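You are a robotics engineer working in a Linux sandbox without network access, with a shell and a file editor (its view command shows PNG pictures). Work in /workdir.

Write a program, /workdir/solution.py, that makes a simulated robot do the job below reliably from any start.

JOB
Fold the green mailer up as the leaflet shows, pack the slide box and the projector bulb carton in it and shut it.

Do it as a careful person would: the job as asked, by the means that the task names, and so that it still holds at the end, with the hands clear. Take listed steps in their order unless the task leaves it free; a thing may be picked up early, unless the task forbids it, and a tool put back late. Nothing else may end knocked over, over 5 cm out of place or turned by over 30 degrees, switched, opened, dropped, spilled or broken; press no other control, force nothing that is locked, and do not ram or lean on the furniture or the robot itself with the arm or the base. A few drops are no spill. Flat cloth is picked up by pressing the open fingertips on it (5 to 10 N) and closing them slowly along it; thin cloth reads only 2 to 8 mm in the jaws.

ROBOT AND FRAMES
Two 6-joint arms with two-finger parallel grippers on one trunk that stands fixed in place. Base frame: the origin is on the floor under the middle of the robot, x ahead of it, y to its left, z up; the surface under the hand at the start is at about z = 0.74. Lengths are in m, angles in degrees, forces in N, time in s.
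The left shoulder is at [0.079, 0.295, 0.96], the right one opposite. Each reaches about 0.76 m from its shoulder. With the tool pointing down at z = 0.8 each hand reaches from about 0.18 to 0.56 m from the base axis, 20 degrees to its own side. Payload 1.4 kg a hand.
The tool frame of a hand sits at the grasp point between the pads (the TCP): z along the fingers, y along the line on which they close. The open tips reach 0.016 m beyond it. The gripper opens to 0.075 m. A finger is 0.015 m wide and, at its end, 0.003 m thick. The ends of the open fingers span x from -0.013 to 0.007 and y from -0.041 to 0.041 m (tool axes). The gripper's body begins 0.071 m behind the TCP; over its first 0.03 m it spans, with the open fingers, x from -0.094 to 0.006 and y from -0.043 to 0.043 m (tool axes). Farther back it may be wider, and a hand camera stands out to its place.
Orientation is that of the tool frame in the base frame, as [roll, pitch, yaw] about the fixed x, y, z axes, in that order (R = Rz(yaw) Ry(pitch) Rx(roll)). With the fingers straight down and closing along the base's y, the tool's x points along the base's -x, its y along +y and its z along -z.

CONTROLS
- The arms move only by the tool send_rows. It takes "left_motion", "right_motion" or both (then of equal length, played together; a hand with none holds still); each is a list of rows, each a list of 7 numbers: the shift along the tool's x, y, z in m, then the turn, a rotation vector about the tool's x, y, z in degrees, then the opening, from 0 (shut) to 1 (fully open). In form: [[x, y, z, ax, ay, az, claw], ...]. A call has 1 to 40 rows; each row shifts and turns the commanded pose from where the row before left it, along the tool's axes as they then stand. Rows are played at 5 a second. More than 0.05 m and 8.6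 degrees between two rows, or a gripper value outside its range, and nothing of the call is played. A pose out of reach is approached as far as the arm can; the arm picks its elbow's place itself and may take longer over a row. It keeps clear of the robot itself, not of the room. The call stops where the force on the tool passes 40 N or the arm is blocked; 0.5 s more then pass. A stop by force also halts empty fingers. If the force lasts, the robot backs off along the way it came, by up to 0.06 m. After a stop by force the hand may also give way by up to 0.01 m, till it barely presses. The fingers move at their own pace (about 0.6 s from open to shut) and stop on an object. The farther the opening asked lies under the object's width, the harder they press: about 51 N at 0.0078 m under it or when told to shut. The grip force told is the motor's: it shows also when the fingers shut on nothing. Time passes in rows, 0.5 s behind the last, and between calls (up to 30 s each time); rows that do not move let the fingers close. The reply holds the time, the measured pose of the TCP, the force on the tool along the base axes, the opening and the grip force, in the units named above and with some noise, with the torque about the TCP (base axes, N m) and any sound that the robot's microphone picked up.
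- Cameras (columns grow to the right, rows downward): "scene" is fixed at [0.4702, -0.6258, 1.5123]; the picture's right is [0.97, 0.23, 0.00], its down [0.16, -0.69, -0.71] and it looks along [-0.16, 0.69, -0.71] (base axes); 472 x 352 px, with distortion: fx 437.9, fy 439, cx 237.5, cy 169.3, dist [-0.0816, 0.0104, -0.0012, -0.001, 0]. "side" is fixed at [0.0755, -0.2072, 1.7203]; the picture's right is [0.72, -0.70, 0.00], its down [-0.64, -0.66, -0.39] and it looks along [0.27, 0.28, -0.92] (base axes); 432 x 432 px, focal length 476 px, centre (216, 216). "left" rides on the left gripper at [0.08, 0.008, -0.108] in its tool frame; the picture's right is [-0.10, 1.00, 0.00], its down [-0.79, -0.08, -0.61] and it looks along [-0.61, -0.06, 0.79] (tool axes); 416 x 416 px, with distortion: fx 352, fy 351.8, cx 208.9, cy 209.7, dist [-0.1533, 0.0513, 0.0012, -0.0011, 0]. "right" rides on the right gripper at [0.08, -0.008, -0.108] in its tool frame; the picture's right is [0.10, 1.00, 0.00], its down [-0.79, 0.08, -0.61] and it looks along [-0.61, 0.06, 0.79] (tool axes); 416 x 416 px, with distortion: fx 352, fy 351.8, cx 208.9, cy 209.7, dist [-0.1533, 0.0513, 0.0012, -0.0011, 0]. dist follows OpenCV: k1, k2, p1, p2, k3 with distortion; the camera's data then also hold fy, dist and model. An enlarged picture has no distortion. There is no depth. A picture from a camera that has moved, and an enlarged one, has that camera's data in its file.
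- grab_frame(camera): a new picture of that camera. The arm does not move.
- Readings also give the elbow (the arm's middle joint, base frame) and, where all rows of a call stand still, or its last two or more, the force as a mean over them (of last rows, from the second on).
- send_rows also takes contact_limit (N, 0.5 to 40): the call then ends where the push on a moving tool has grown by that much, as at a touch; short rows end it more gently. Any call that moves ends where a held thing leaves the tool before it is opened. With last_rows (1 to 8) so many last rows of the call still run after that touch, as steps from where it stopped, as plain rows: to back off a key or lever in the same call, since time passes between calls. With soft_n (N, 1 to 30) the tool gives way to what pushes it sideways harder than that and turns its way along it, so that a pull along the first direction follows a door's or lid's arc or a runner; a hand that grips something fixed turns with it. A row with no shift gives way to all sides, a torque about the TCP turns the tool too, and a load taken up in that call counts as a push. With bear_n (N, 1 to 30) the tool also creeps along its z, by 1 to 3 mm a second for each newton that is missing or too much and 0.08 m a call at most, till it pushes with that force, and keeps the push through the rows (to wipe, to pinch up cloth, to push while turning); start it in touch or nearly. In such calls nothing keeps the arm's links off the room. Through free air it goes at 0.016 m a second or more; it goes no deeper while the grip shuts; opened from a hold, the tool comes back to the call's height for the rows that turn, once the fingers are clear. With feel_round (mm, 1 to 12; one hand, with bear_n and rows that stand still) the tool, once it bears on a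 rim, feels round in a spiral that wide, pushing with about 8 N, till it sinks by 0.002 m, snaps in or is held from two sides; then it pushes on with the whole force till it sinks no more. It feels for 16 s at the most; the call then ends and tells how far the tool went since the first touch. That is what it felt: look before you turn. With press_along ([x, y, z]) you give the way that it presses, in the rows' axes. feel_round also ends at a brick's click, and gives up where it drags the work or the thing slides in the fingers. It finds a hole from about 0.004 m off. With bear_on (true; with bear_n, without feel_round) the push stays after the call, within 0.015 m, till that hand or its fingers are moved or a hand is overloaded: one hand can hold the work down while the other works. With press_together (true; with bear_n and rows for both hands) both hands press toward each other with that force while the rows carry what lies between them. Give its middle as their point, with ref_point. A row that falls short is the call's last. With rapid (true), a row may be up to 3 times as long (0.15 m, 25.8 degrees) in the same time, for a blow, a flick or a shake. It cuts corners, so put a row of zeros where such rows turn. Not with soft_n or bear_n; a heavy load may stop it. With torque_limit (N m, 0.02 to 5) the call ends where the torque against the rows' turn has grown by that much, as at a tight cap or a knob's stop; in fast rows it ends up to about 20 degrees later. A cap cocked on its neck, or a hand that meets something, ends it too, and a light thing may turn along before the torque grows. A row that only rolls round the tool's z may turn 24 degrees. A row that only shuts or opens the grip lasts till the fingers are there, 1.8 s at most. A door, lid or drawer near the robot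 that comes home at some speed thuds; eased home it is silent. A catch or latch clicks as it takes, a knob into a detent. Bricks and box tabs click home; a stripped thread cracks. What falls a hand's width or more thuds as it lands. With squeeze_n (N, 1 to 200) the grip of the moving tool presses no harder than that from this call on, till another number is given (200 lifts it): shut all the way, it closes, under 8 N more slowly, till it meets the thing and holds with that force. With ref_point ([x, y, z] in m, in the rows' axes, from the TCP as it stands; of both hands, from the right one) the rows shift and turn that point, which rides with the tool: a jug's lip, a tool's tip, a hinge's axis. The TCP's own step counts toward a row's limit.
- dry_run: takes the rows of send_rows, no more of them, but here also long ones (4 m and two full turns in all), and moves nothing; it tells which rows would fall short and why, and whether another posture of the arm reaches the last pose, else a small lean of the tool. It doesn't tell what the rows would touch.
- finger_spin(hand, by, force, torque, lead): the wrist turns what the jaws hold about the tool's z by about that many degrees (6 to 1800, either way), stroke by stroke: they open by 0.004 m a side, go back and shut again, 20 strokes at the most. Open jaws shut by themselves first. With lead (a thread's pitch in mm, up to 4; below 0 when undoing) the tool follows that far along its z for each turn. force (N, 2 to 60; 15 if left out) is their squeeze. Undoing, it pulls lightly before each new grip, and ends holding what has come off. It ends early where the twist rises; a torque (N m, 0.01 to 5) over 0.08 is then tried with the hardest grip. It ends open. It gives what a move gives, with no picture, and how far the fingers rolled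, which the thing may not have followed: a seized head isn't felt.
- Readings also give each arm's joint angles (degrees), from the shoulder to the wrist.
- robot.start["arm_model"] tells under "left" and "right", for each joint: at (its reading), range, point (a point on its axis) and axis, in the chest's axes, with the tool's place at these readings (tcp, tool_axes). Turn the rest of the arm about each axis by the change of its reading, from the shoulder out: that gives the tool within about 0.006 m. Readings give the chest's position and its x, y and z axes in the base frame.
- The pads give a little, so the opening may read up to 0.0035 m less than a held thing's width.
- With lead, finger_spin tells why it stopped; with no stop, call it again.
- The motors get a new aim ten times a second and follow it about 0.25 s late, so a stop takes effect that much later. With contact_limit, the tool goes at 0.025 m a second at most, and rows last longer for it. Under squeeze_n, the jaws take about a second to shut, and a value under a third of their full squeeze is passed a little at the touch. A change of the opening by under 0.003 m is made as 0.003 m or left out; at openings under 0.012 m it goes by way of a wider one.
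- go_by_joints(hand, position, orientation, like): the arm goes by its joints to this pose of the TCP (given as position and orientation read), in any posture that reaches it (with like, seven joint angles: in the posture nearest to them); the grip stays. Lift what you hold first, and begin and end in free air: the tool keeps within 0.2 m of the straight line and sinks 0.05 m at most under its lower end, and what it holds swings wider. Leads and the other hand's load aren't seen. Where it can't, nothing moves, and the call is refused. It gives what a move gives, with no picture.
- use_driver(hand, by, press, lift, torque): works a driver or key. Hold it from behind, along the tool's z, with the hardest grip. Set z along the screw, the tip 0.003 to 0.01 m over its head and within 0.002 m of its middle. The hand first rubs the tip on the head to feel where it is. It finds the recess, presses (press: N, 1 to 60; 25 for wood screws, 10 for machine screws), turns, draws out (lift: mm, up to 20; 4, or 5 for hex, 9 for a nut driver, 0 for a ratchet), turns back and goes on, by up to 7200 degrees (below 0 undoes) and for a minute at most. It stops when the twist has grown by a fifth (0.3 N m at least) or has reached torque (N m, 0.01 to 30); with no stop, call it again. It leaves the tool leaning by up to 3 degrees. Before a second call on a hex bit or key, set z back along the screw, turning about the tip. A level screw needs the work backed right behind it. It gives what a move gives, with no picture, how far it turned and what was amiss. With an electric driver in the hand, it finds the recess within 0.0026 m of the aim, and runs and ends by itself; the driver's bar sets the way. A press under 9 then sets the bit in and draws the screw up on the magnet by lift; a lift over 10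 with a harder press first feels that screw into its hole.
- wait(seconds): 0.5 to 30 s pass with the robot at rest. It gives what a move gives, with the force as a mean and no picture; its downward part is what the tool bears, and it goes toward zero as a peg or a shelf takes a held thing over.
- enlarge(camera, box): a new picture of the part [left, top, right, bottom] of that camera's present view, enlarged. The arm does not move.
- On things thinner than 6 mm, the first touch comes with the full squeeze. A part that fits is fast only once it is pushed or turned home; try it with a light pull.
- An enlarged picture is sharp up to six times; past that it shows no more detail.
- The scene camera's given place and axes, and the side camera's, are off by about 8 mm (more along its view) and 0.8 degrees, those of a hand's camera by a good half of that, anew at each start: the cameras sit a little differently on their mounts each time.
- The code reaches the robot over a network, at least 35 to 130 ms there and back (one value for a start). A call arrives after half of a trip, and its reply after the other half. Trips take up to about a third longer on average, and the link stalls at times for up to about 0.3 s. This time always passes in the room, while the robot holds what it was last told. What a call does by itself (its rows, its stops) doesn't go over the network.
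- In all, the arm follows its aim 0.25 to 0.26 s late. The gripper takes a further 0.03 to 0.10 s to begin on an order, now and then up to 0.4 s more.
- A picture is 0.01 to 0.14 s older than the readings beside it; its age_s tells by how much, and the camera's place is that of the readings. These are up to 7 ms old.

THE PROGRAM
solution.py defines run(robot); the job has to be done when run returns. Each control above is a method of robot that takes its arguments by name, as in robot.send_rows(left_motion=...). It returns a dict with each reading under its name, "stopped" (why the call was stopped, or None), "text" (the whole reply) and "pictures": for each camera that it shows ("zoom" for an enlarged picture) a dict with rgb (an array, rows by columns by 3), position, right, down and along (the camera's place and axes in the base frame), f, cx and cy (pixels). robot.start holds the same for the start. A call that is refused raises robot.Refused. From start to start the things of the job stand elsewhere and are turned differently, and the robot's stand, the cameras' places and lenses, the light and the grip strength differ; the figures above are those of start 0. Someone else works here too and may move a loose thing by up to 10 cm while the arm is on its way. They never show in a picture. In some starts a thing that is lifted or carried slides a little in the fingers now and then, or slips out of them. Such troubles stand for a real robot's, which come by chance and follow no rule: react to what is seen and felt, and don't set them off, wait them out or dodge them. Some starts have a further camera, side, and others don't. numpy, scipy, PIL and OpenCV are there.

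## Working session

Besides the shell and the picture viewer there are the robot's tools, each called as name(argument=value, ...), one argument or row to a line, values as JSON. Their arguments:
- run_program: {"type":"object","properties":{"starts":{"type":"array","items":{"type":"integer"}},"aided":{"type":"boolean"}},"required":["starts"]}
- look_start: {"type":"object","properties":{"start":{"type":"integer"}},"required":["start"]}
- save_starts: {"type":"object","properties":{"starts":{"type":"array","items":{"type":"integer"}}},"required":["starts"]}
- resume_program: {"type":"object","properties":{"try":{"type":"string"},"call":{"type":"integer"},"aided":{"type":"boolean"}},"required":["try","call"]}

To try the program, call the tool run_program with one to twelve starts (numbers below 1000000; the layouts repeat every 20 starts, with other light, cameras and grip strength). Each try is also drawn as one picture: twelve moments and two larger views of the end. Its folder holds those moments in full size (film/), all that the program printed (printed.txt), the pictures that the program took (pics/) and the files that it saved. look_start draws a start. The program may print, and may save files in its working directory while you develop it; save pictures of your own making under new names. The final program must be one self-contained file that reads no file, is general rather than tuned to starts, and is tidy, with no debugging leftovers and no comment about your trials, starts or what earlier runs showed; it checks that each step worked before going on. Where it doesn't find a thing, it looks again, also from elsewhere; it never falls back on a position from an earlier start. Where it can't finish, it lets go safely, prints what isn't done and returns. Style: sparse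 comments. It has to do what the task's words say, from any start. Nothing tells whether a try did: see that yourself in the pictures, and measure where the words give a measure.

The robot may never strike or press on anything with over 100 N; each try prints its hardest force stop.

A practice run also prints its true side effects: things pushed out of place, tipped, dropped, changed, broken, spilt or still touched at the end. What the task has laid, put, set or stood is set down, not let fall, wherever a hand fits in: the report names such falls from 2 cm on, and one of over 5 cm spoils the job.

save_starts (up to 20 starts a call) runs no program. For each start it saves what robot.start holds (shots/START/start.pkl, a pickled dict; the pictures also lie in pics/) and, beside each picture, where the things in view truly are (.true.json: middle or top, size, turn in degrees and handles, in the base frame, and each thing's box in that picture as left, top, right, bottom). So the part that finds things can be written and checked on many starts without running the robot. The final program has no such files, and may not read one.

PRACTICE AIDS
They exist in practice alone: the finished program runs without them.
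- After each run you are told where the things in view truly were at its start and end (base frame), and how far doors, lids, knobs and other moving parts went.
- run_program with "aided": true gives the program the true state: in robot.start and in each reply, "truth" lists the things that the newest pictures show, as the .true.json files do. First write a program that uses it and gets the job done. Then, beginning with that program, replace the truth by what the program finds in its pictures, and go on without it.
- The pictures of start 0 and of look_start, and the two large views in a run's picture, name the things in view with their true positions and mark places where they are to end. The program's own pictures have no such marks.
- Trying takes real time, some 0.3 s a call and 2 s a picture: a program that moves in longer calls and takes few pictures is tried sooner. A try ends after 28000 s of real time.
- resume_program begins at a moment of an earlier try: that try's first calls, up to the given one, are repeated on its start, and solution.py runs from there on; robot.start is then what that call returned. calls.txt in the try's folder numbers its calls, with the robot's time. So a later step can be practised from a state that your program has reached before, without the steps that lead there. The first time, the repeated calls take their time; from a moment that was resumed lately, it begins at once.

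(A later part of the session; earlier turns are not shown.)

```bash
cd /workdir && cat src/tools.py src/room.py src/sight.py src/eyes.py
```

```text
MIRROR = np.diag([1.0, -1, 1, 1])


def other(side):
    return SIDES[1 - SIDES.index(side)]


def lean(out, near=0.0, closing=Y):
    """A left hand's orientation: from upright its wrist leans to the left by out and toward the robot by near."""
    return axes(-(rot(X, -out) @ rot(Y, -near) @ Z), closing)


def placed(p, R, tip=TIP):
    """The tool pose that has its point tip at p, which is in mm."""
    return pose(mm(*p) - R @ tip, R)


def sided(side, T):
    return T if side == "left" else MIRROR @ T @ MIRROR


def aimed(tilt, bearing=0.0, roll=0.0):
    """A left hand's orientation: the wrist is tilted from upright toward the left, and from there by bearing toward the robot.
    With no roll the fingers close in the plane of the tilt; a roll of 90 has the camera under the hand."""
    return rot(Z, bearing) @ rot(X, -tilt) @ rot(Z, -roll) @ np.diag([-1.0, 1, -1])


TABLE = 0.74
SIZE = {"slide box": mm(100, 54, 19), "bulb carton": mm(85, 40, 19)}
LABEL = {"slide box": mm(87, 41), "bulb carton": mm(76, 31)}
HOME, WORK = (pose([x, -0.01, TABLE + HALF]) for x in (0.30, 0.40))
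PARK = {"left": pose([0.47, 0.295, TABLE]), "right": pose([0.51, -0.23, TABLE], rot(Z, 90))}


def rectangle(T, low, high):
    return at(T, [(low[0], low[1], 0), (high[0], low[1], 0), (high[0], high[1], 0), (low[0], high[1], 0)])


def footprint(name, T, fingers=0.0):
    half = SIZE[name] / 2 + fingers * Y
    return rectangle(T, -half, half)


def sweep(A, B):
    """The ground that the flat mailer covers on its way from A to B."""
    return [at(blend(A, B, s), np.pad(p[3], ((0, 0), (0, 1)))) for s in np.linspace(0, 1, 12) for p in PANELS.values()]


ELBOW_ROOM = sweep(HOME, HOME) + [rectangle(HOME, mm(-130, -235), mm(165, 235)), rectangle(HOME, mm(60, 0), mm(230, 250))]


class Ground:
    """How far places on the table are from a set of outlines."""

    CELL, CORNER = 0.004, np.array([0, -0.7])

    def __init__(self, outlines):
        free = np.ones((350, 250), np.uint8)
        for outline in outlines:
            cv2.fillPoly(free, [self.cells(outline)], 0)
        self.room = self.CELL * cv2.distanceTransform(free, cv2.DIST_L2, 5)

    def cells(self, points):
        return np.clip((points[:, :2] - self.CORNER) / self.CELL + 0.5, 0, (249, 349)).astype(np.int32)

    def around(self, outline):
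        edge = np.linspace(outline, np.roll(outline, 1, 0), 12).reshape(-1, 3)
        return self.room[tuple(self.cells(edge).T[::-1])].min()


def grasps(steep=False):
    """Tool poses in an item's frame, the best first."""
    leans = ((0, 0), (12, 0)) if steep else ((12, 0), (0, 0), (25, 0), (-15, 0), (35, 0), (-30, 0), (12, 10), (12, -10), (30, 10), (30, -10), (-30, 10), (-30, -10))
    return [placed((0, 0, 9 + abs(pitch) / 10), rot(Z, yaw) @ rot(Y, -pitch) @ rot(X, roll) @ lean(0)) for pitch, roll in leans for yaw in (0, 180)]


def spots(side):
    """Places to put an item down, the best first."""
    best = PARK[side]
    all_ = [pose([x, y, TABLE], rot(Z, yaw)) for x in np.arange(0.325, 0.53, 0.015) for y in np.arange(-0.28, 0.3, 0.0125) for yaw in (0, 90)]
    return [best] + sorted(all_, key=lambda T: np.linalg.norm(T[:3, 3] - best[:3, 3]))


def chart():
    """A map of the flat blank that numbers its panels, and points along their edges: panel, place, outward normal, cut or creased."""
    cells, rim = np.full((1000, 1200), 255, np.uint8), []
    for k, (*_, outline) in enumerate(PANELS.values()):
        cv2.fillPoly(cells, [np.round(16 * (2000 * outline + (300, 500))).astype(np.int32)], k, shift=4)
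        outward = np.sign(cv2.contourArea(outline.astype(np.float32), True))
        for a, b in zip(outline, np.roll(outline, -1, 0)):
            n = int(np.linalg.norm(b - a) / 0.005)
            rim += [(k, *(a + (i + 0.5) / n * (b - a)), 0, *np.cross([*unit(b - a), 0], outward * Z)) for i in range(n)]
    rim = np.array(rim)
    return cells, rim[:, 0].astype(int), rim[:, 1:4], rim[:, 4:]


def panel_at(p):
    cell = np.clip(2000 * p[..., :2] + (300.5, 500.5), 0, (1199, 999)).astype(int)
    return CHART[cell[..., 1], cell[..., 0]]


def lineage(name):
    return [name] + lineage(PANELS[name][0]) if name else []


CHART, RIM_PANEL, RIM, RIM_OUT = chart()
CUT = panel_at(RIM + 0.001 * RIM_OUT) == 255
MOVES = np.array([[name in lineage(panel) for name in ["base"] * 6 + CREASES] for panel in PANELS])


def stacked(frame, angle):
    return np.array(list(panel_poses(frame, angle).values()))


def faces(angle, step):
    """Points all over the mailer, in its own frame."""
    p = np.mgrid[-0.12:0.28:step, -0.22:0.22:step, :1].reshape(3, -1).T
    return np.vstack([at(T, p[panel_at(p) == k]) for k, T in enumerate(stacked(np.eye(4), angle))])


def box(xs, ys, zs):
    return [(x, y, z) for x in xs for y in ys for z in zs]


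def arm_parts(arm):
    """Sets of points whose hulls cover an arm."""
    g = 500 * arm.opening
    T, joints = arm.true(), at(arm.stand, arm.kin.chain(arm.true_q())[1])
    hand = [box((-6, 8), (s * g, s * (g + 3)), [16]) + box((-85, 8), (s * g, s * (g + 22)), [-55]) for s in (1, -1)]
    hand += [box((-98, 8), (-g - 45, g + 45), (-55, -90)), box((-80, -10), (-35, 35), (-90, -200))]
    hand += [box((-15, 75), (-12, 12), (-118, -130)), box((70, 106), (-26, 26), (-112, -140))]
    links = np.vstack([np.linspace(a, b, 12) for a, b in zip(joints[:4], joints[1:5])])
    return [at(T, mm(*part)) for part in hand] + [p + 0.036 * np.array(box(*[(-1, 1)] * 3)) for p in links]


def camera_pose(cam):
    return pose(cam["position"], Rot.from_matrix(np.column_stack([cam["right"], cam["down"], cam["along"]])).as_matrix())


def nudge(x):
    return pose(x[:3], Rot.from_rotvec(x[3:6], degrees=True).as_matrix())


def twists(T):
    """The motions of a shift along each axis of T and of a degree's turn about it."""
    a = T[:3, :3].T
    return np.block([[a, 0 * a], [np.radians(np.cross(T[:3, 3], a)), np.radians(a)]])


class View:
    """A picture without distortion, taken from the pose T. What the arms hide counts as unknown."""

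    def __init__(self, name, cam, T, hulls):
        self.name, self.T, self.told = name, T, camera_pose(cam)
        self.f, self.c = np.array([cam["f"], cam.get("fy", cam["f"])]), np.array([cam["cx"], cam["cy"]])
        K = np.array([[self.f[0], 0, self.c[0]], [0, self.f[1], self.c[1]], [0, 0, 1]])
        self.rgb = cv2.undistort(np.float32(cam["rgb"]), K, np.array(cam.get("dist", np.zeros(5)), float))
        free = np.ones(self.rgb.shape[:2], np.uint8)
        for hull in hulls:
            if at(inv(T), hull)[:, 2].min() > 0.012:
                cv2.fillConvexPoly(free, cv2.convexHull(self.project(hull).astype(np.int32)), 0)
        self.free = np.float32(cv2.erode(free, np.ones((9, 9))))
        self.light = cv2.GaussianBlur(self.rgb[..., 1] + 6, (0, 0), 4)
        self.tint = cv2.GaussianBlur(self.rgb @ np.float32([-0.59, 1, -0.41]), (0, 0), 0.7) / self.light / 0.3
        self.green = np.float32(np.clip(3 * self.tint - 1.5, -self.free, 1))

    def paint(self, name):
        """How much each pixel has of an item's colour."""
        if name == "slide box":
            return self.free * np.clip(-self.tint - 0.4, 0, 1)
        return self.free * np.clip(2.5 * cv2.GaussianBlur(self.rgb @ np.float32([-0.85, 0, 1]), (0, 0), 0.7) / self.light - 0.1, 0, 1)

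    def project(self, P):
        local = at(inv(self.T), P)
        return np.where(local[..., 2:] > 0.01, local[..., :2] / np.maximum(local[..., 2:], 0.01) * self.f + self.c, -99)

    def rays(self, uv):
        return np.c_[(uv - self.c) / self.f, np.ones(len(uv))] @ self.T[:3, :3].T

    def read(self, image, uv):
        return cv2.remap(image, np.float32(uv).reshape(len(uv), -1, 2), None, cv2.INTER_LINEAR).reshape(uv.shape[:-1])

    def cast(self, poses, uv):
        """The number of the panel that each pixel would show, or -1."""
        eye = np.einsum("kij,ki->kj", poses[:, :3, :3], self.T[:3, 3] - poses[:, :3, 3])[:, None]
        rays = self.rays(uv) @ poses[:, :3, :3] + 1e-12
        depth = (np.sign(eye[..., 2]) * HALF - eye[..., 2]) / rays[..., 2]
        hit = (panel_at(eye + depth[..., None] * rays) == np.arange(len(poses))[:, None]) & (depth > 0)
        return np.where(hit.any(0), np.where(hit, depth, 9).argmin(0), -1)

    def edges(self, poses, reach):
        """Looks for the ends of the green faces, up to reach from where they should be.
        For each point: how clear its edge is, how far out it lies, how it answers a twist, and its panel."""
        R, eye = poses[RIM_PANEL, :3, :3], self.T[:3, 3]
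        P, out = np.einsum("nij,nj->ni", R, RIM) + poses[RIM_PANEL, :3, 3], np.einsum("nij,nj->ni", R, RIM_OUT)
        P += HALF * R[..., 2] * np.sign(((eye - P) * R[..., 2]).sum(1))[:, None]
        across = np.cross(P - eye, np.cross(R[..., 2], out))
        across *= (np.sign((across * out).sum(1)) / np.linalg.norm(across, axis=1))[:, None]
        uv, normal = self.project(P), across @ self.T[:3, :2]
        normal /= np.linalg.norm(normal, axis=1)[:, None] + 1e-9
        scale = ((self.project(P + 0.001 * across) - uv) * normal).sum(1) / 0.001
        k = np.flatnonzero((self.read(self.free, uv + 2 * normal) > 0.9) & (scale > 0))
        rind = CUT[k] * 2 * HALF * scale[k] * np.sign(((eye - P[k]) * out[k]).sum(1)) * np.abs((R[k, :, 2] * across[k]).sum(1))
        k = k[(self.cast(poses, uv[k] - 2 * normal[k]) == RIM_PANEL[k]) & ((self.cast(poses, uv[k] + 3 * normal[k]) < 0) | (rind > 1.5))]
        if not len(k):
            return np.zeros(0), np.zeros(0), np.zeros((0, 6)), k
        span = np.linspace(-1, 1, 31)
        steps = np.maximum(3, reach * scale[k])[:, None] * span
        half = np.maximum(1.2, steps[:, 16:17])
        inner, outer = (uv[k, None] + (steps + s * half)[..., None] * normal[k, None] for s in (-1, 1))
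        behind, beyond = self.read(self.tint, inner), self.read(self.tint, outer)
        drop = behind - beyond
        liked = drop * (behind > 0.4) * (beyond < 0.55) * self.read(self.free, outer) * (1 - 0.4 * span ** 2)
        n, best = np.arange(len(k)), liked[:, 1:-1].argmax(1) + 1
        a, b, c = (drop[n, best + i] for i in (-1, 0, 1))
        miss = (steps[n, best] + steps[:, 16] * np.clip(0.5 * (a - c) / np.minimum(a - 2 * b + c, -1e-6), -1, 1)) / scale[k]
        return np.clip(4 * liked[n, best] - 0.8, 0, 1), miss, np.c_[across[k], np.cross(P[k], across[k])], RIM_PANEL[k]

    def agreement(self, poses):
        """How well the mailer, laid out so, explains the picture: by its area and by its edges."""
        step = np.clip(0.005 * self.f[0] / np.linalg.norm(poses[0, :3, 3] - self.T[:3, 3]), 5, 9)
        uv = np.mgrid[2:self.rgb.shape[1]:step, 2:self.rgb.shape[0]:step].reshape(2, -1).T
        green = self.read(self.green, uv)
        clear, miss, _, _ = self.edges(poses, 0.004)
        return green[green != 0] @ (self.cast(poses, uv[green != 0]) >= 0) + 2 * (clear * np.exp(-(miss / 0.003) ** 2) - 0.3).sum()


def level(T, shift, yaw):
    return pose(T[:3, 3] + shift, rot(Z, yaw) @ T[:3, :3])


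def scan(probes, T, reach, turn, count=10):
    """The pose near T, on the table, where the probes gather most evidence. A probe is a view, its evidence, and points that ride on T."""
    shifts = np.mgrid[-1:1:(2 * count + 1) * 1j, -1:1:(2 * count + 1) * 1j, :1].reshape(3, -1).T * reach
    yaws = np.linspace(-turn, turn, 2 * count + 1)
    scores = np.array([sum(view.read(image, view.project(at(level(T, 0, yaw), points) + shifts[:, None])).sum(1) for view, image, points in probes) for yaw in yaws])
    yaw, shift = np.unravel_index((scores - 1e-3 * np.abs(yaws)[:, None] - np.linalg.norm(shifts, axis=1)).argmax(), scores.shape)
    return level(T, shifts[shift], yaws[yaw]), scores.max()


def fit(views, frame, angle, spread, play, reaches=(0.012, 0.008, 0.005, 0.003, 0.002)):
    """Fits the mailer's frame and creases, each within its spread, to the edges seen. Each view may move by the play.
    Returns them with the information matrix of all these unknowns, and the share of edges that each view has found."""
    sigma = np.r_[spread, np.tile(np.repeat(play, 3), len(views))]
    x, n, cameras = np.zeros(len(sigma)), len(spread), [v.T for v in views]
    now, bent = frame, angle
    for reach in reaches:
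        poses = stacked(now, bent)
        hinges = [(at(T, PANELS[c][1]), np.radians(T[:3, :3] @ PANELS[c][2])) for c, T in zip(CREASES, poses[1:])]
        motions = np.vstack([twists(now)] + [np.r_[np.cross(p, a), a] for p, a in hinges])
        seen = [v.edges(poses, reach) for v in views]
        J = np.hstack([np.vstack([W @ motions.T * MOVES[panel] for _, _, W, panel in seen]), block_diag(*[-s[2] @ twists(v.T).T for s, v in zip(seen, views)])])
        clear, miss = (np.concatenate([s[i] for s in seen]) for i in (0, 1))
        step = np.zeros(len(x))
        for width in (0.8 * reach, 0.5 * reach, 0.3 * reach, 0.3 * reach):
            weight = clear / (1 + ((miss - J @ step) / width) ** 2) ** 2 / (0.001 + 0.1 * reach) ** 2
            information = J.T * weight @ J + np.diag(sigma ** -2.0)
            step = np.linalg.solve(information, J.T * weight @ miss - x / sigma ** 2)
        x += step
        now, bent = frame @ nudge(x), {c: angle[c] + d for c, d in zip(CREASES, x[6:])}
        for v, T, d in zip(views, cameras, x[n:].reshape(-1, 6)):
            v.T = T @ nudge(d)
    return now, bent, information, [((s[0] > 0.5) & (np.abs(s[1]) < 0.0015)).sum() / (len(s[0]) + 10) for s in seen]


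def ring(name, grow):
    """Points round an item's label."""
    corners = rectangle(pose(Z * SIZE[name][2]), -LABEL[name] / 2 - grow, LABEL[name] / 2 + grow)
    return np.linspace(corners, np.roll(corners, 1, 0), 8)[1:-1].reshape(-1, 3)


def find_item(views, name, near=None, floor=TABLE):
    """The item's pose, by its label's coloured border, or None."""
    paints = [v.paint(name) for v in views]
    probes = [(v, sign * paint, ring(name, sign * 0.0025)) for v, paint in zip(views, paints) for sign in (1, -1)]
    starts = [near]
    if near is None:
        top = np.mgrid[0.1:0.8:0.005, -0.7:0.7:0.005, :1].transpose(1, 2, 3, 0)[:, :, 0] + Z * (floor + SIZE[name][2])
        amount, seen = (sum(v.read(image, v.project(top)) for v, image in zip(views, images)) for images in (paints, [v.free for v in views]))
        amount = cv2.GaussianBlur(amount / (seen + 1), (0, 0), 6)
        peaks = np.argwhere((amount == cv2.dilate(amount, np.ones((9, 9)))) & (amount > 0.015))
        starts = [pose([*top[tuple(k)][:2], floor]) for k in sorted(peaks, key=lambda k: -amount[tuple(k)])[:8]]
    found = [scan(probes, scan(probes, T, 0.03, 90)[0], 0.005, 8, 7) for T in starts]
    T, score = max(found, key=lambda f: f[1], default=(np.eye(4), 0))
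    seen = sum(v.read(v.free, v.project(at(T, ring(name, 0))[None])).sum() for v in views)
    return T if score > 0.25 * max(seen, 16) else None


def track(views, frame, angle, doubt, tipped=1.0):
    """Follows the mailer from its last frame and angles. The creases in doubt are searched over their ranges.
    Returns the frame, the angles, how uncertain these are, and the share of edges found."""
    cameras, angle = [v.T for v in views], dict(angle)
    spread = np.r_[0.01, 0.01, 0.001 * tipped, tipped, tipped, 4, [12 if c in doubt else 2 for c in CREASES]]
    for reaches in ((0.016, 0.012, 0.008, 0.005), (0.008, 0.005, 0.003, 0.002)):
        for c, (low, high) in doubt.items():
            options = np.arange(low, high + 1, 4.0)
            angle[c] = max(options, key=lambda a: sum(v.agreement(stacked(frame, {**angle, c: a})) for v in views) - 0.05 * abs(a - angle[c]))
        for v, T in zip(views, cameras):
            v.T = T
        frame, angle, information, shares = fit(views, frame, angle, spread, (0.001, 0.12), reaches)
    return frame, angle, np.sqrt(np.diag(np.linalg.inv(information)))[:len(spread)], shares


RIGID = np.full(6 + len(CREASES), 1e-6)


def misfit(A, B):
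    D = inv(A) @ B
    return np.r_[D[:3, 3], turn_of(D[:3, :3])]


class Eyes:
    """The cameras, and where they truly are."""

    def __init__(self, robot, arms):
        self.robot, self.arms, self.lens = robot, arms, robot.start["pictures"]
        self.fixed = [name for name in self.lens if name not in SIDES]
        self.slip = {name: np.eye(4) for name in self.lens}
        self.mount = {s: inv(arms[s].read) @ camera_pose(self.lens[s]) for s in SIDES}

    def place(self, name, told, q):
        if name in SIDES:
            a = self.arms[name]
            told = a.stand @ a.kin.chain(q + a.offset)[0] @ self.mount[name]
        return told @ self.slip[name]

    def view(self, name, cam):
        told = camera_pose(cam)
        q = self.arms[name].bent(self.arms[name].kin.solve(told @ inv(self.mount[name]))[0]) if name in SIDES else None
        view = View(name, cam, self.place(name, told, q), [part for s in SIDES for part in arm_parts(self.arms[s])])
        view.q = q
        return view

    def grab(self, name):
        return self.view(name, self.robot.grab_frame(camera=name)["pictures"][name])

    def zoom(self, name, points):
        """A picture from a fixed camera, enlarged round these points."""
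        whole = self.view(name, self.lens[name])
        uv, size = whole.project(points), whole.free.shape[::-1]
        low, high = np.clip(uv.min(0) - 12, 0, size), np.clip(uv.max(0) + 12, 0, size)
        if (high - low).min() < 24:
            return self.grab(name)
        return self.view(name, self.robot.enlarge(camera=name, box=[int(x) for x in (*low, *high)])["pictures"]["zoom"])

    def align(self, view, frame, reach):
        """Moves a view till it shows the flat blank at that frame. Tells whether it is found."""
        flat = dict.fromkeys(CREASES, 0.0)
        view.T = frame @ inv(scan([(view, view.green, faces(flat, 0.016))], frame, reach, 200 * reach, 8)[0]) @ view.T
        fit([view], frame, flat, RIGID, (0.02, 3), (0.03, 0.02, 0.012))
        *_, information, (share,) = fit([view], frame, flat, RIGID, (0.02, 3))
        view.blur, view.frame = np.linalg.inv(information[-6:, -6:]), frame
        return share > 0.55

    def calibrate(self, views, frame):
        """Finds the joints' offsets, the cameras' slips and the blank's frame that agree best with these aligned views.
        Returns the frame and each view's misfit, in standard deviations."""
        camera = np.array([0.006, 0.006, 0.012, 0.6, 0.6, 0.6])
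        sigma = np.r_[0.1, 0.1, 20, np.tile([2.5] * 6 + [0.003, 0.003, 0.003, 0.5, 1, 0.1], 2), np.ravel([camera * (0.6 if n in SIDES else 1) for n in self.lens])]

        def adopt(x):
            for a, (offset, stand) in zip(map(self.arms.__getitem__, SIDES), x[3:27].reshape(2, 2, 6)):
                a.offset, a.stand = offset, pose(a.kin.point[0]) @ nudge(stand) @ pose(-a.kin.point[0])
            self.slip = dict(zip(self.lens, map(nudge, x[27:].reshape(-1, 6))))
            return level(frame, [x[0], x[1], 0], x[2])

        def weight(v):
            blur = v.blur + np.diag(np.repeat((2e-4, 0.03), 3) ** 2)
            if v.name in SIDES:
                J = np.array([misfit(*(self.place(v.name, None, v.q + d) for d in (0, step))) for step in np.diag(np.repeat((0.08, 0.12), 3))])
                blur += J.T @ J
            return np.linalg.inv(np.linalg.cholesky(blur))

        def residuals(x):
            F = adopt(x * sigma)
            return np.r_[np.ravel([w @ misfit(F @ inv(v.frame) @ v.T, self.place(v.name, v.told, v.q)) for v, w in zip(views, weights)]), x]

        weights = [weight(v) for v in views]
        x = least_squares(residuals, np.zeros(len(sigma)), method="lm", ftol=1e-3).x
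        best = least_squares(residuals, x, loss="soft_l1", f_scale=2, ftol=1e-3)
        return adopt(best.x * sigma), np.sqrt((best.fun[:6 * len(views)].reshape(-1, 6) ** 2).mean(1))
```

```bash
cd /workdir && cat src/cam0.py src/devkit.py; sed -n 1,300p src/job.py
```

```text
def project(cam, P):
    d = np.asarray(P, float) - cam["position"]
    z = d @ cam["along"]
    x, y = d @ cam["right"] / z, d @ cam["down"] / z
    if "dist" in cam:
        k1, k2, p1, p2, k3 = cam["dist"]
        r2 = x * x + y * y
        g = 1 + r2 * (k1 + r2 * (k2 + r2 * k3))
        x, y = x * g + 2 * p1 * x * y + p2 * (r2 + 2 * x * x), y * g + p1 * (r2 + 2 * y * y) + 2 * p2 * x * y
    return np.stack([cam["cx"] + cam["f"] * x, cam["cy"] + cam.get("fy", cam["f"]) * y], -1)


def zoom(robot, name, P, half):
    cam = robot.start["pictures"].get(name) or CAMS[name]
    u, v = project(cam, P)
    r = cam["f"] * half / ((np.asarray(P) - cam["position"]) @ cam["along"])
    h, w = cam["rgb"].shape[:2]
    return robot.enlarge(camera=name, box=[int(max(0, u - r)), int(max(0, v - r)), int(min(w, u + r)), int(min(h, v + r))])


import pickle, glob, os
CAL = {18: {'left': [0.81, 0.56, -1.57, 1.56, 4.57, -1.37], 'right': [1.22, -0.5, -0.09, -1.26, 1.27, -0.28]},
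       15: {'left': [-0.53, -0.36, -0.32, -1.53, -0.05, -1.85], 'right': [-0.09, -0.51, 0.12, -3.15, -1.98, -2.06]}}


class Counted:
    def __init__(self, robot, n=0):
        self.robot, self.n, self.start, self.Refused, self.truth, self.time = robot, n, robot.start, robot.Refused, robot.start.get('truth', []), robot.start['time']

    def __getattr__(self, name):
        def call(**k):
            self.n += 1
            r = getattr(self.robot, name)(**k)
            self.truth, self.time = r.get('truth', self.truth), r.get('time', self.time)
            if name in ('grab_frame', 'enlarge') and 'heard' in r['text']: print('HEARD in', name, r['text'][-80:])
            return r
        return call


def nick(n):
    n = n.replace("green mailer", "").replace("wall", "").replace("flap", "").strip()
    return "".join(w[0].upper() if w in ("left", "right") else w[:2] for w in n.split())


def true_frame():
    for t in RB.truth:
        if t["name"] == "green mailer":
            return pose([*t["centre"][:2], 0.7415], rot(Z, (t["yaw"] + 180) % 180 - 90))


def angles():
    s = " ".join(f"{nick(t['name'])}={t['now']:.0f}" for t in sorted(RB.truth, key=lambda t: t["name"]) if "now" in t and t["name"].startswith("green") and abs(t["now"]) > 0.6)
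    m = [t for t in RB.truth if t["name"] == "green mailer"]
    return s + (f" | {m[0]['centre']} y{(m[0]['yaw']+180)%180-90:.0f} t{m[0]['tilt']}" if m else "")


def f3(v, k=1000):
    return "[" + " ".join(f"{x*k:.0f}" for x in v) + "]"


def log(tag, s=None):
    if s is None:
        return print(tag, angles())
    a, Mi = JOB.arms[s], inv(JOB.frame)
    print(tag, s[0], f3(at(Mi @ a.aim, TIP)), 'e', f3(at(Mi @ a.true(), TIP) - at(Mi @ a.aim, TIP)), f3(Mi[:3, :3] @ turn_of(a.true()[:3, :3] @ a.aim[:3, :3].T), 1),
          f'g{a.opening*1000:.1f}', angles())


def peek(p=(0, 0, 40), h=.2, cam='scene'):
    c = CAMS[cam]
    P = at(JOB.frame, np.array(p) / 1000)
    u, v = project(c, P)
    r = c["f"] * h / ((P - c["position"]) @ c["along"])
    H, W = c["rgb"].shape[:2]
    return RB.enlarge(camera=cam, box=[int(max(0, u - r)), int(max(0, v - r)), int(min(W, u + r)), int(min(H, v + r))])


def true_angles():
    out = {}
    for t in RB.truth:
        if "now" in t and t["name"].startswith("green mailer "):
            n = t["name"][13:].replace(" wall top", " top").replace(" wall", "").replace("lid wing", "wing").replace(" flap", "").replace("lid tuck", "tuck")
            out[n] = t["now"]
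    return out


def full(cams=('side', 'left', 'right')):
    T, P = {}, {}
    for c in cams:
        P[c] = RB.grab_frame(camera=c)['pictures'][c]
        T.update({t['name']: t for t in RB.truth})
    P['zoom'] = peek((20, 0, 50), 0.25)['pictures']['zoom']
    T.update({t['name']: t for t in RB.truth})
    RB.truth = list(T.values())
    pickle.dump((P, RB.truth, {s: (JOB.arms[s].read, JOB.arms[s].q, JOB.arms[s].push, JOB.arms[s].true(), JOB.arms[s].opening) for s in SIDES}), open(f'view_{RB.n:03d}.pkl', 'wb'))


def save(name):
    arms = JOB.arms
    arms.wait(0.5)
    robot, now, jr = arms.robot, arms.now, JOB.robot
    arms.robot = JOB.robot = arms.now = None
    pickle.dump((RB.n, RB.time, name, CAMS, {k: v for k, v in JOB.__dict__.items() if k != 'arms'},
                 {s: {k: v for k, v in arms[s].__dict__.items() if k != 'kin'} for s in SIDES}, MODEL), open(f'ck_{name}.pkl', 'wb'))
    arms.robot, arms.now, JOB.robot = robot, now, jr
    print(f'== {name} done at call {RB.n}, t={RB.time:.0f}')


def begin(robot, cls):
    """Returns the name of the last stage that is done."""
    global RB, JOB, CAMS, MODEL
    done = None
    if robot.start['time'] > 0:
        cks = [pickle.load(open(f, 'rb')) for f in sorted(glob.glob('/workdir/runs/*/ck_*.pkl'), reverse=True)[:150]]
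        best = min(cks, key=lambda ck: abs(ck[1] - robot.start['time']) + 300 * sum(np.abs(ck[5][s]['read'][:3, 3] - robot.start[s + '_position']).max() for s in SIDES))
        print('resuming', best[2], best[0], best[1] - robot.start['time'])
        n, _, done, CAMS, job, arms, MODEL = best
        robot.start['arm_model'] = MODEL
        RB = Counted(robot, n)
        JOB = cls(RB)
        JOB.__dict__.update({k: v for k, v in job.items() if k != 'robot'})
        for s in SIDES:
            JOB.arms[s].__dict__.update(arms[s])
            JOB.arms[s].push = np.r_[JOB.arms[s].push, 0, 0, 0][:6]
    else:
        RB, CAMS, MODEL = Counted(robot), robot.start['pictures'], robot.start['arm_model']
        JOB = cls(RB)
    return done


def said():
    return [l for l in JOB.arms.now["text"].split("\n") if not l.startswith(("left_", "right_", "time", "chest")) and 'joints allow' not in l]


def sideang(side):
    s = said()
    RB.grab_frame(camera='side')
    A = true_angles()
    if f'{side} top' not in A:
        RB.grab_frame(camera=side)
        A.update(true_angles())
    return ' '.join(str(A.get(f'{side} {n}', -99)) for n in ('outer', 'top', 'inner')) + (str(s) if s else '')


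def pad(gap):
    """The inner corner of the outer finger's tip, as a point of a left hand."""
    return np.array([0, gap / 2, 0.016])


def behind(end, degrees, r, v, off):
    """The point off mm outside the back wall (end 1) or the front wall (end -1), r from its crease."""
    c, s = np.cos(np.radians(degrees)), np.sin(np.radians(degrees))
    return np.array([end * (51.7 + r * c + off * s), v, r * s - off * c])


def fold_force(end, degrees, r, rest=0.0, down=0.0):
    """What it takes to hold a wall there, plus a share of that toward the crease."""
    a = np.radians(degrees)
    force = 4.7 * np.clip(degrees - rest, 0, 0.45 * degrees + 3) / r
    return force * np.array([-end * (np.sin(a) + down * np.cos(a)), 0, np.cos(a) - down * np.sin(a)])


def slack(goal):
    goal.push = np.zeros(3)
    return goal


class Job:
    def __init__(self, robot):
        self.robot, self.arms = robot, Arms(robot)
        self.frame = np.eye(4)
        self.angle = dict.fromkeys(CREASES, 0.0)

    def goal(self, side, T, gap=None, push=(0, 0, 0), tip=TIP):
        """A goal given for the left hand in the mailer's frame; the right hand takes its mirror image."""
        flip = np.array([1, 1 if side == "left" else -1, 1])
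        return Goal(self.frame @ sided(side, T), gap, self.frame[:3, :3] @ (flip * push), flip * tip)

    def point(self, side, p, R, gap=None, push=(0, 0, 0), tip=TIP):
        return self.goal(side, placed(p, R, tip), gap, push, tip)

    def where(self, side, tip=TIP):
        """Where a point of the hand is, in mm and as a left hand would have it."""
        return 1000 * at(sided(side, inv(self.frame) @ self.arms[side].true()), tip)

    def move(self, side, *goals, **options):
        self.arms.go({side: list(goals)}, **options)

    def press(self, side, force=18):
        """Bears down where the hand is, as hard as its soft wrist allows."""
        a = self.arms[side]
        give = np.degrees(np.abs(a.torques(a.aim_q, np.r_[Z, np.cross(a.aim[:3, :3] @ TIP, Z)])[1] / STIFF)).max()
        self.move(side, Goal(push=-Z * min(force, 10 / give)))

    def hold(self, side, u, v, R, gap=0.06):
        self.move(side, self.point(side, (u, v, 40), R, gap), self.point(side, (u, v, 14), R), step=0.025)
        self.move(side, self.point(side, (u, v, 2), R), step=0.004)
        self.press(side)
        self.held = (side, self.arms[side].true(), self.frame, self.arms[side].push[:3])

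    def carried(self):
        """The mailer's frame, as it has given with the hand that holds it."""
        side, was, frame, _ = self.held
        now = self.arms[side].true()
        shift = (at(now, TIP) - at(was, TIP)) * [1, 1, 0]
        return pose(shift) @ about(at(was, TIP), Z, swing(was[:3, 1], now[:3, 1], Z)) @ frame

    def against(self, side, goals, **options):
        """Moves one hand while the holding hand takes up its push."""
        holder, was, _, bear = self.held
        braces = []
        for g in goals:
            level = g.push * [1, 1, 0]
            braces.append(Goal(push=bear - 0.7 * level, twist=-0.7 * np.cross(at(g.T, g.tip) - at(was, TIP), level)[2]))
        self.arms.go({side: goals, holder: braces}, **options)

    def fold(self, side, name, finger, first):
        """Bends a wall as far over as it goes, so that it springs back to about upright."""
        for asked in (156, 166, 172):
            self.against(side, [finger(a) for a in np.linspace(first, asked, 2 + int((asked - first) / 8))])
            full()
            log(f'fold {asked:.0f}', side)
            self.arms.wait(15)
            first = 65
            self.against(side, [slack(finger(a)) for a in np.linspace(asked, first, 5)[1:]])
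            self.see()
            log('rest', side)
            if self.angle[name] > 77:
                return
        raise Trouble(f"the {name} wall does not stay up")

    def rise(self, side, height=0.05):
        a = self.arms[side]
        self.move(side, Goal(a.aim, push=np.zeros(3)), Goal(pose(Z * height) @ a.aim))

    def drag(self, side, target, u=-10):
        """Slides the mailer under two fingertips, which creep ahead of it on the way."""
        a, R = self.arms[side], lean(18, 0, X)
        for _ in range(6):
            miss, askew = target[:3, 3] - self.frame[:3, 3], swing(self.frame[:3, 0], target[:3, 0], Z)
            log(f'drag {f3(miss)} {askew:.1f}')
            if np.linalg.norm(miss) < 0.007 and abs(askew) < 2.5:
                return
            self.travel(side, self.point(side, (u, 0, 14), R).T, 0.06, 0.79)
            self.move(side, self.point(side, (u, 0, 2), R), Goal(push=-9 * Z), step=0.004)
            self.move(side, Goal(push=4 * unit(miss) - 9 * Z), Goal(pose(0.35 * miss + 0.002 * unit(miss)) @ target @ inv(self.frame) @ a.aim), step=0.012, turn=3)
            self.move(side, Goal(pose((at(a.true(), TIP) - at(a.aim, TIP)) * [1, 1, 0]) @ a.aim, push=-5 * Z))
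            self.rise(side, 0.03)
            self.see()
        raise Trouble("the mailer does not slide into place")

    def pry(self, side, u, v, inward, degrees, margin=5, out=0):
        """Lifts a flat flap. One fingertip stands beyond its crease, the other pad grips its edge, and the hand rocks over."""
        way = -1 if inward @ X > 0.5 else 1
        axis, upright = np.cross(Z, inward), rot(X, -out) @ axes(-Z, -way * inward)
        R, toe = rot(axis, -3) @ upright, pad(way * FULL)
        start = np.array([u, v, out / 9 - 1.5]) - margin * inward
        foot = start + 75 * inward + 3 * Z
        self.move(side, self.point(side, start + 40 * Z, R, FULL, tip=toe), self.point(side, start + 10 * Z, R, tip=toe))
        self.move(side, self.point(side, start, R, tip=toe), self.point(side, start + 55 * inward + 2.5 * Z, R, push=-(25 - out / 4) * Z, tip=pad(-way * 0.035)), step=0.004)
        log('pry0', side)

        def rocked(a):
            return self.point(side, foot, rot(axis, a) @ upright, 0.045, -(22 - out / 5) * Z, pad(-way * (FULL - margin / 1000)))

        self.move(side, Goal(gap=0.045), rocked(1), turn=0.5, squeeze_n=8)
        log('pry1', side)
        self.move(side, rocked(4), rocked(degrees), turn=7, rest=8, squeeze_n=14)
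        peek((u, v if side == "left" else -v, 20), 0.1)
        log('pry2', side)
        self.move(side, Goal(gap=self.arms[side].opening + 0.005, push=np.zeros(3)), Goal(pose(0.03 * Z) @ self.arms[side].aim), squeeze_n=200)
        self.see()
        log('pry3', side)

    def reaches(self, side, *poses):
        return all(self.arms[side].kin.solve(pose(Z * lift) @ T)[1] > 4 for T in poses for lift in (0, 0.07))

    def grasp(self, side, places, steep=False):
        return next((G for G in grasps(steep) if self.reaches(side, *(T @ G for T in places))), None)

    def travel(self, side, T, gap=None, height=0.86):
        """Goes up, across and down to T."""
        a = self.arms[side]
        way = [pose(Z * max(0, height - P[2, 3])) @ P for P in (a.aim, T)]
        self.move(side, *[Goal(P, gap) for P in way if a.kin.solve(P)[1] > 0], Goal(T, gap))

    def pick(self, side, name, G):
        T, width = self.item[name] @ G, SIZE[name][1]
        self.travel(side, pose(0.04 * Z) @ T, min(FULL, width + 0.022))
        self.move(side, Goal(T), step=0.01)
        self.move(side, Goal(gap=0), rest=7, squeeze_n=15)
        log('picked', side)
        if abs(self.arms[side].opening - width) > 0.006:
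            raise Trouble(f"the {name} is not in the hand")

    def put(self, side, name, T):
        self.move(side, Goal(pose(0.012 * Z) @ T), step=0.02)
        self.move(side, Goal(T, push=-2 * Z), step=0.004)
        log('put', side)
        self.move(side, Goal(gap=SIZE[name][1] + 0.005, push=np.zeros(3)), rest=2, squeeze_n=200)

    def clear(self, needed, wanted):
        """Takes the items off the ground that is needed, and if it can off the ground that is wanted later."""
        for name in self.item:
            side = "left" if self.item[name][1, 3] > 0 else "right"
            if Ground(needed).around(footprint(name, self.item[name])) > 0.01 and self.grasp(side, [self.item[name]], True) is not None:
                continue
            others = [footprint(n, T, 0.02) for n, T in self.item.items() if n != name]
            options = ((spot, self.grasp(side, [self.item[name], spot]))
                       for ground in (Ground(needed + wanted + others), Ground(needed + others))
                       for place in spots(side) if ground.around(footprint(name, place)) > 0.014
                       for spot in (place, place @ pose(R=rot(Z, 180))))
            spot, G = next((o for o in options if o[1] is not None), (None, None))
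            if spot is None:
                raise Trouble(f"there is no place for the {name}")
            self.pick(side, name, G)
            self.travel(side, pose(0.04 * Z) @ spot @ G, height=0.83)
            self.put(side, name, spot @ G)
            self.move(side, Goal(pose(0.07 * Z) @ spot @ G))
            self.item[name] = spot

    def survey(self):
        for s in SIDES:
            self.arms[s].offset = np.array(CAL[18 if true_frame()[1, 3] < -0.05 else 15][s])
            self.arms[s].resync()
        self.frame = true_frame()
        self.item = {n: pose([*t["centre"][:2], TABLE], rot(Z, t["yaw"])) for n in SIZE for t in RB.truth if t["name"].endswith(n)}

    def see(self):
        full()
        self.frame = true_frame()
        self.angle.update(true_angles())

    def square(self):
        self.clear(sweep(self.frame, HOME), ELBOW_ROOM)
        self.clear(sweep(self.frame, HOME) + ELBOW_ROOM, [])
        self.drag("right", HOME)

    def pry_back(self):
        self.move("right", self.point("right", (0, 200, 100), lean(20, 0, X)))
        self.pry("left", 113, 107, -X, 48, 4)

    def raise_back(self):
        gap = 0.06
        tip = pad(gap)

        def finger(a, v=66):
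            return self.point("left", behind(1, a, 55, v, 2), aimed(81, 5, np.clip(a - 42, 0, 62)), gap, fold_force(1, a, 55, 15), tip)

        self.move("left", self.point("left", (70, 165, 70), aimed(30, 25), gap, tip=tip), self.point("left", (105, 150, 25), aimed(72, 5), tip=tip))
        self.hold("right", -24, 62, lean(42, 0, X), 0.05)
        self.move("left", *[self.point("left", p, aimed(t, 5), tip=tip) for p, t in (((105, 135, 6), 72), ((105, 105, 10), 76), ((105, 66, 15), 80))], step=0.008)
        self.against("left", [finger(a) for a in np.linspace(25, 120, 13)])
        self.arms.wait(8)
        full()
        log('raised', 'left')
        self.against("left", [slack(g) for g in (finger(80), finger(65), finger(50), finger(50, 150))])
        self.rise("right", 0.03)
        self.move("left", self.point("left", (20, 230, 120), lean(30, 0, X)))
        self.see()
        log('out', 'left')

    def over_back(self):
        def finger(a, v=64, off=6):
            R = aimed(*(np.interp(a, (50, 57, 70, 90, 110, 140), k) for k in ((79, 78, 69, 65, 52, 45), (-10, -15, -23, -27, -37, -46), (0, -3, -14, -3, -4, 0))))
            return self.point("left", behind(1, a, 52, v, off), R, 0, fold_force(1, a, 52, 55, np.interp(a, (70, 90), (0, 0.3))))

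        self.hold("right", -10, 155, lean(42, 0, X), 0.07)
        self.see()
        first = max(46, self.angle["back"])
        self.move("left", self.point("left", (85, 180, 50), aimed(70, -5), 0), finger(first, 150, 11), finger(first, 64, 8), step=0.02)
        log('in', 'left')
        self.fold("left", "back", finger, first + 4)
        self.move("left", self.point("left", (90, 160, 70), aimed(55, -10)), self.point("left", (0, 230, 120), lean(20, 0, X)))
        self.rise("right", 0.06)

    def shift(self):
        self.drag("right", WORK, -20)
        self.move("right", self.point("right", (-10, 170, 80), lean(40, 0, X)))

    def pry_front(self):
        for _ in range(3):
            self.pry("left", -116.3 + self.angle["front"] / 8, 66, X, 29, 4)
            if self.angle["front"] > 16:
                break

    def fold_front(self):
        def finger(a, back=0):
            flank = np.radians(max(a, 76))
            p = behind(-1, a, 64.6, -45, 5 + back) + 12 * np.array([np.cos(flank), 0, -np.sin(flank)])
            force = fold_force(-1, a, 55, 10, np.interp(a, (10, 50, 80), (1.5, 0.7, 0.3)))
            return self.point("left", np.maximum(p, (-200, -100, 4)), lean(10, np.interp(a, (50, 150), (30, 20)), X), 0, force)

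        self.hold("right", -10, 170, lean(42, 0, X), 0.07)
        self.travel("left", pose(-0.012 * X) @ finger(self.angle["front"]).T, 0, 0.83)
        peek((-60, 0, 30), 0.15)
        log('front', 'left')
        self.against("left", [finger(a) for a in range(int(self.angle["front"]), 60, 6)])
        peek((-60, 0, 30), 0.15)
        log('front', 'left')
        self.fold("left", "front", finger, 60)
        self.rise("left", 0.06)
        self.see()
        log('out', 'left')

    def ear(self, side, wall):
        """Turns an ear in and presses it against its wall, so that it springs back to about square.
        Only the fingertip touches it, low down, as the wall would give otherwise."""
        end, name = (1 if wall == "back" else -1), f"left {wall} ear"
        tilts, yaws = ((-5, -5, 0, 19), (45, 55, 75, 75)) if wall == "back" else ((12, 12, 3, -10), (70,) * 4)

        def finger(a, shift=(0, 0, 0)):
            T = panel_poses(np.eye(4), {wall: 78, name: a})[name]
            tilt, yaw = (np.interp(a, (0, 45, 100, 160), k) for k in (tilts, yaws))
            p = np.maximum(1000 * at(T, mm(end * 69, 112, -6)), (-99, 0, 15)) + shift
            force = np.interp(a, (-10, 10, 50, 80, 170), (0, 3, 3, 1.8, 1.8))
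            return self.point(side, p, rot(X, -37) @ rot(Y, -tilt) @ rot(Z, yaw) @ lean(0), 0, force * T[:3, 2])

        self.move(side, finger(-25, (0, 75, 80)), finger(-25, (10 * end, 45, 15)))
        self.move(side, finger(-25, (10 * end, 0, 0)), finger(-20), step=0.015)
        for asked in (175,):
            self.against(side, [finger(a) for a in np.linspace(-10, asked, 21)])
            RB.grab_frame(camera=other(side))
            log('ear', side)
            self.arms.wait(2)
            self.against(side, [slack(finger(a)) for a in np.linspace(asked, 70, 12)[1:]] + [slack(finger(65, (0, 65, 85)))])
            self.see()
            log('rest')

    def ears(self, side):
        """The other hand stands in the box, where its fingers also keep the walls from passing upright."""
        holder, R = other(side), lean(15, 0, X)
        self.move(side, self.point(side, (-30, 210, 120), lean(30)))
        self.rise(holder, max(0, 0.84 - self.arms[holder].aim[2, 3]))
        self.move(holder, self.point(holder, (-5, 120, 100), R, 0.05), self.point(holder, (0, 45, 90), R))
        self.hold(holder, 0, 45, R, FULL)
        self.see()
        log('braced')
        self.ear(side, "back")
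        self.ear(side, "front")

    def left_ears(self):
```

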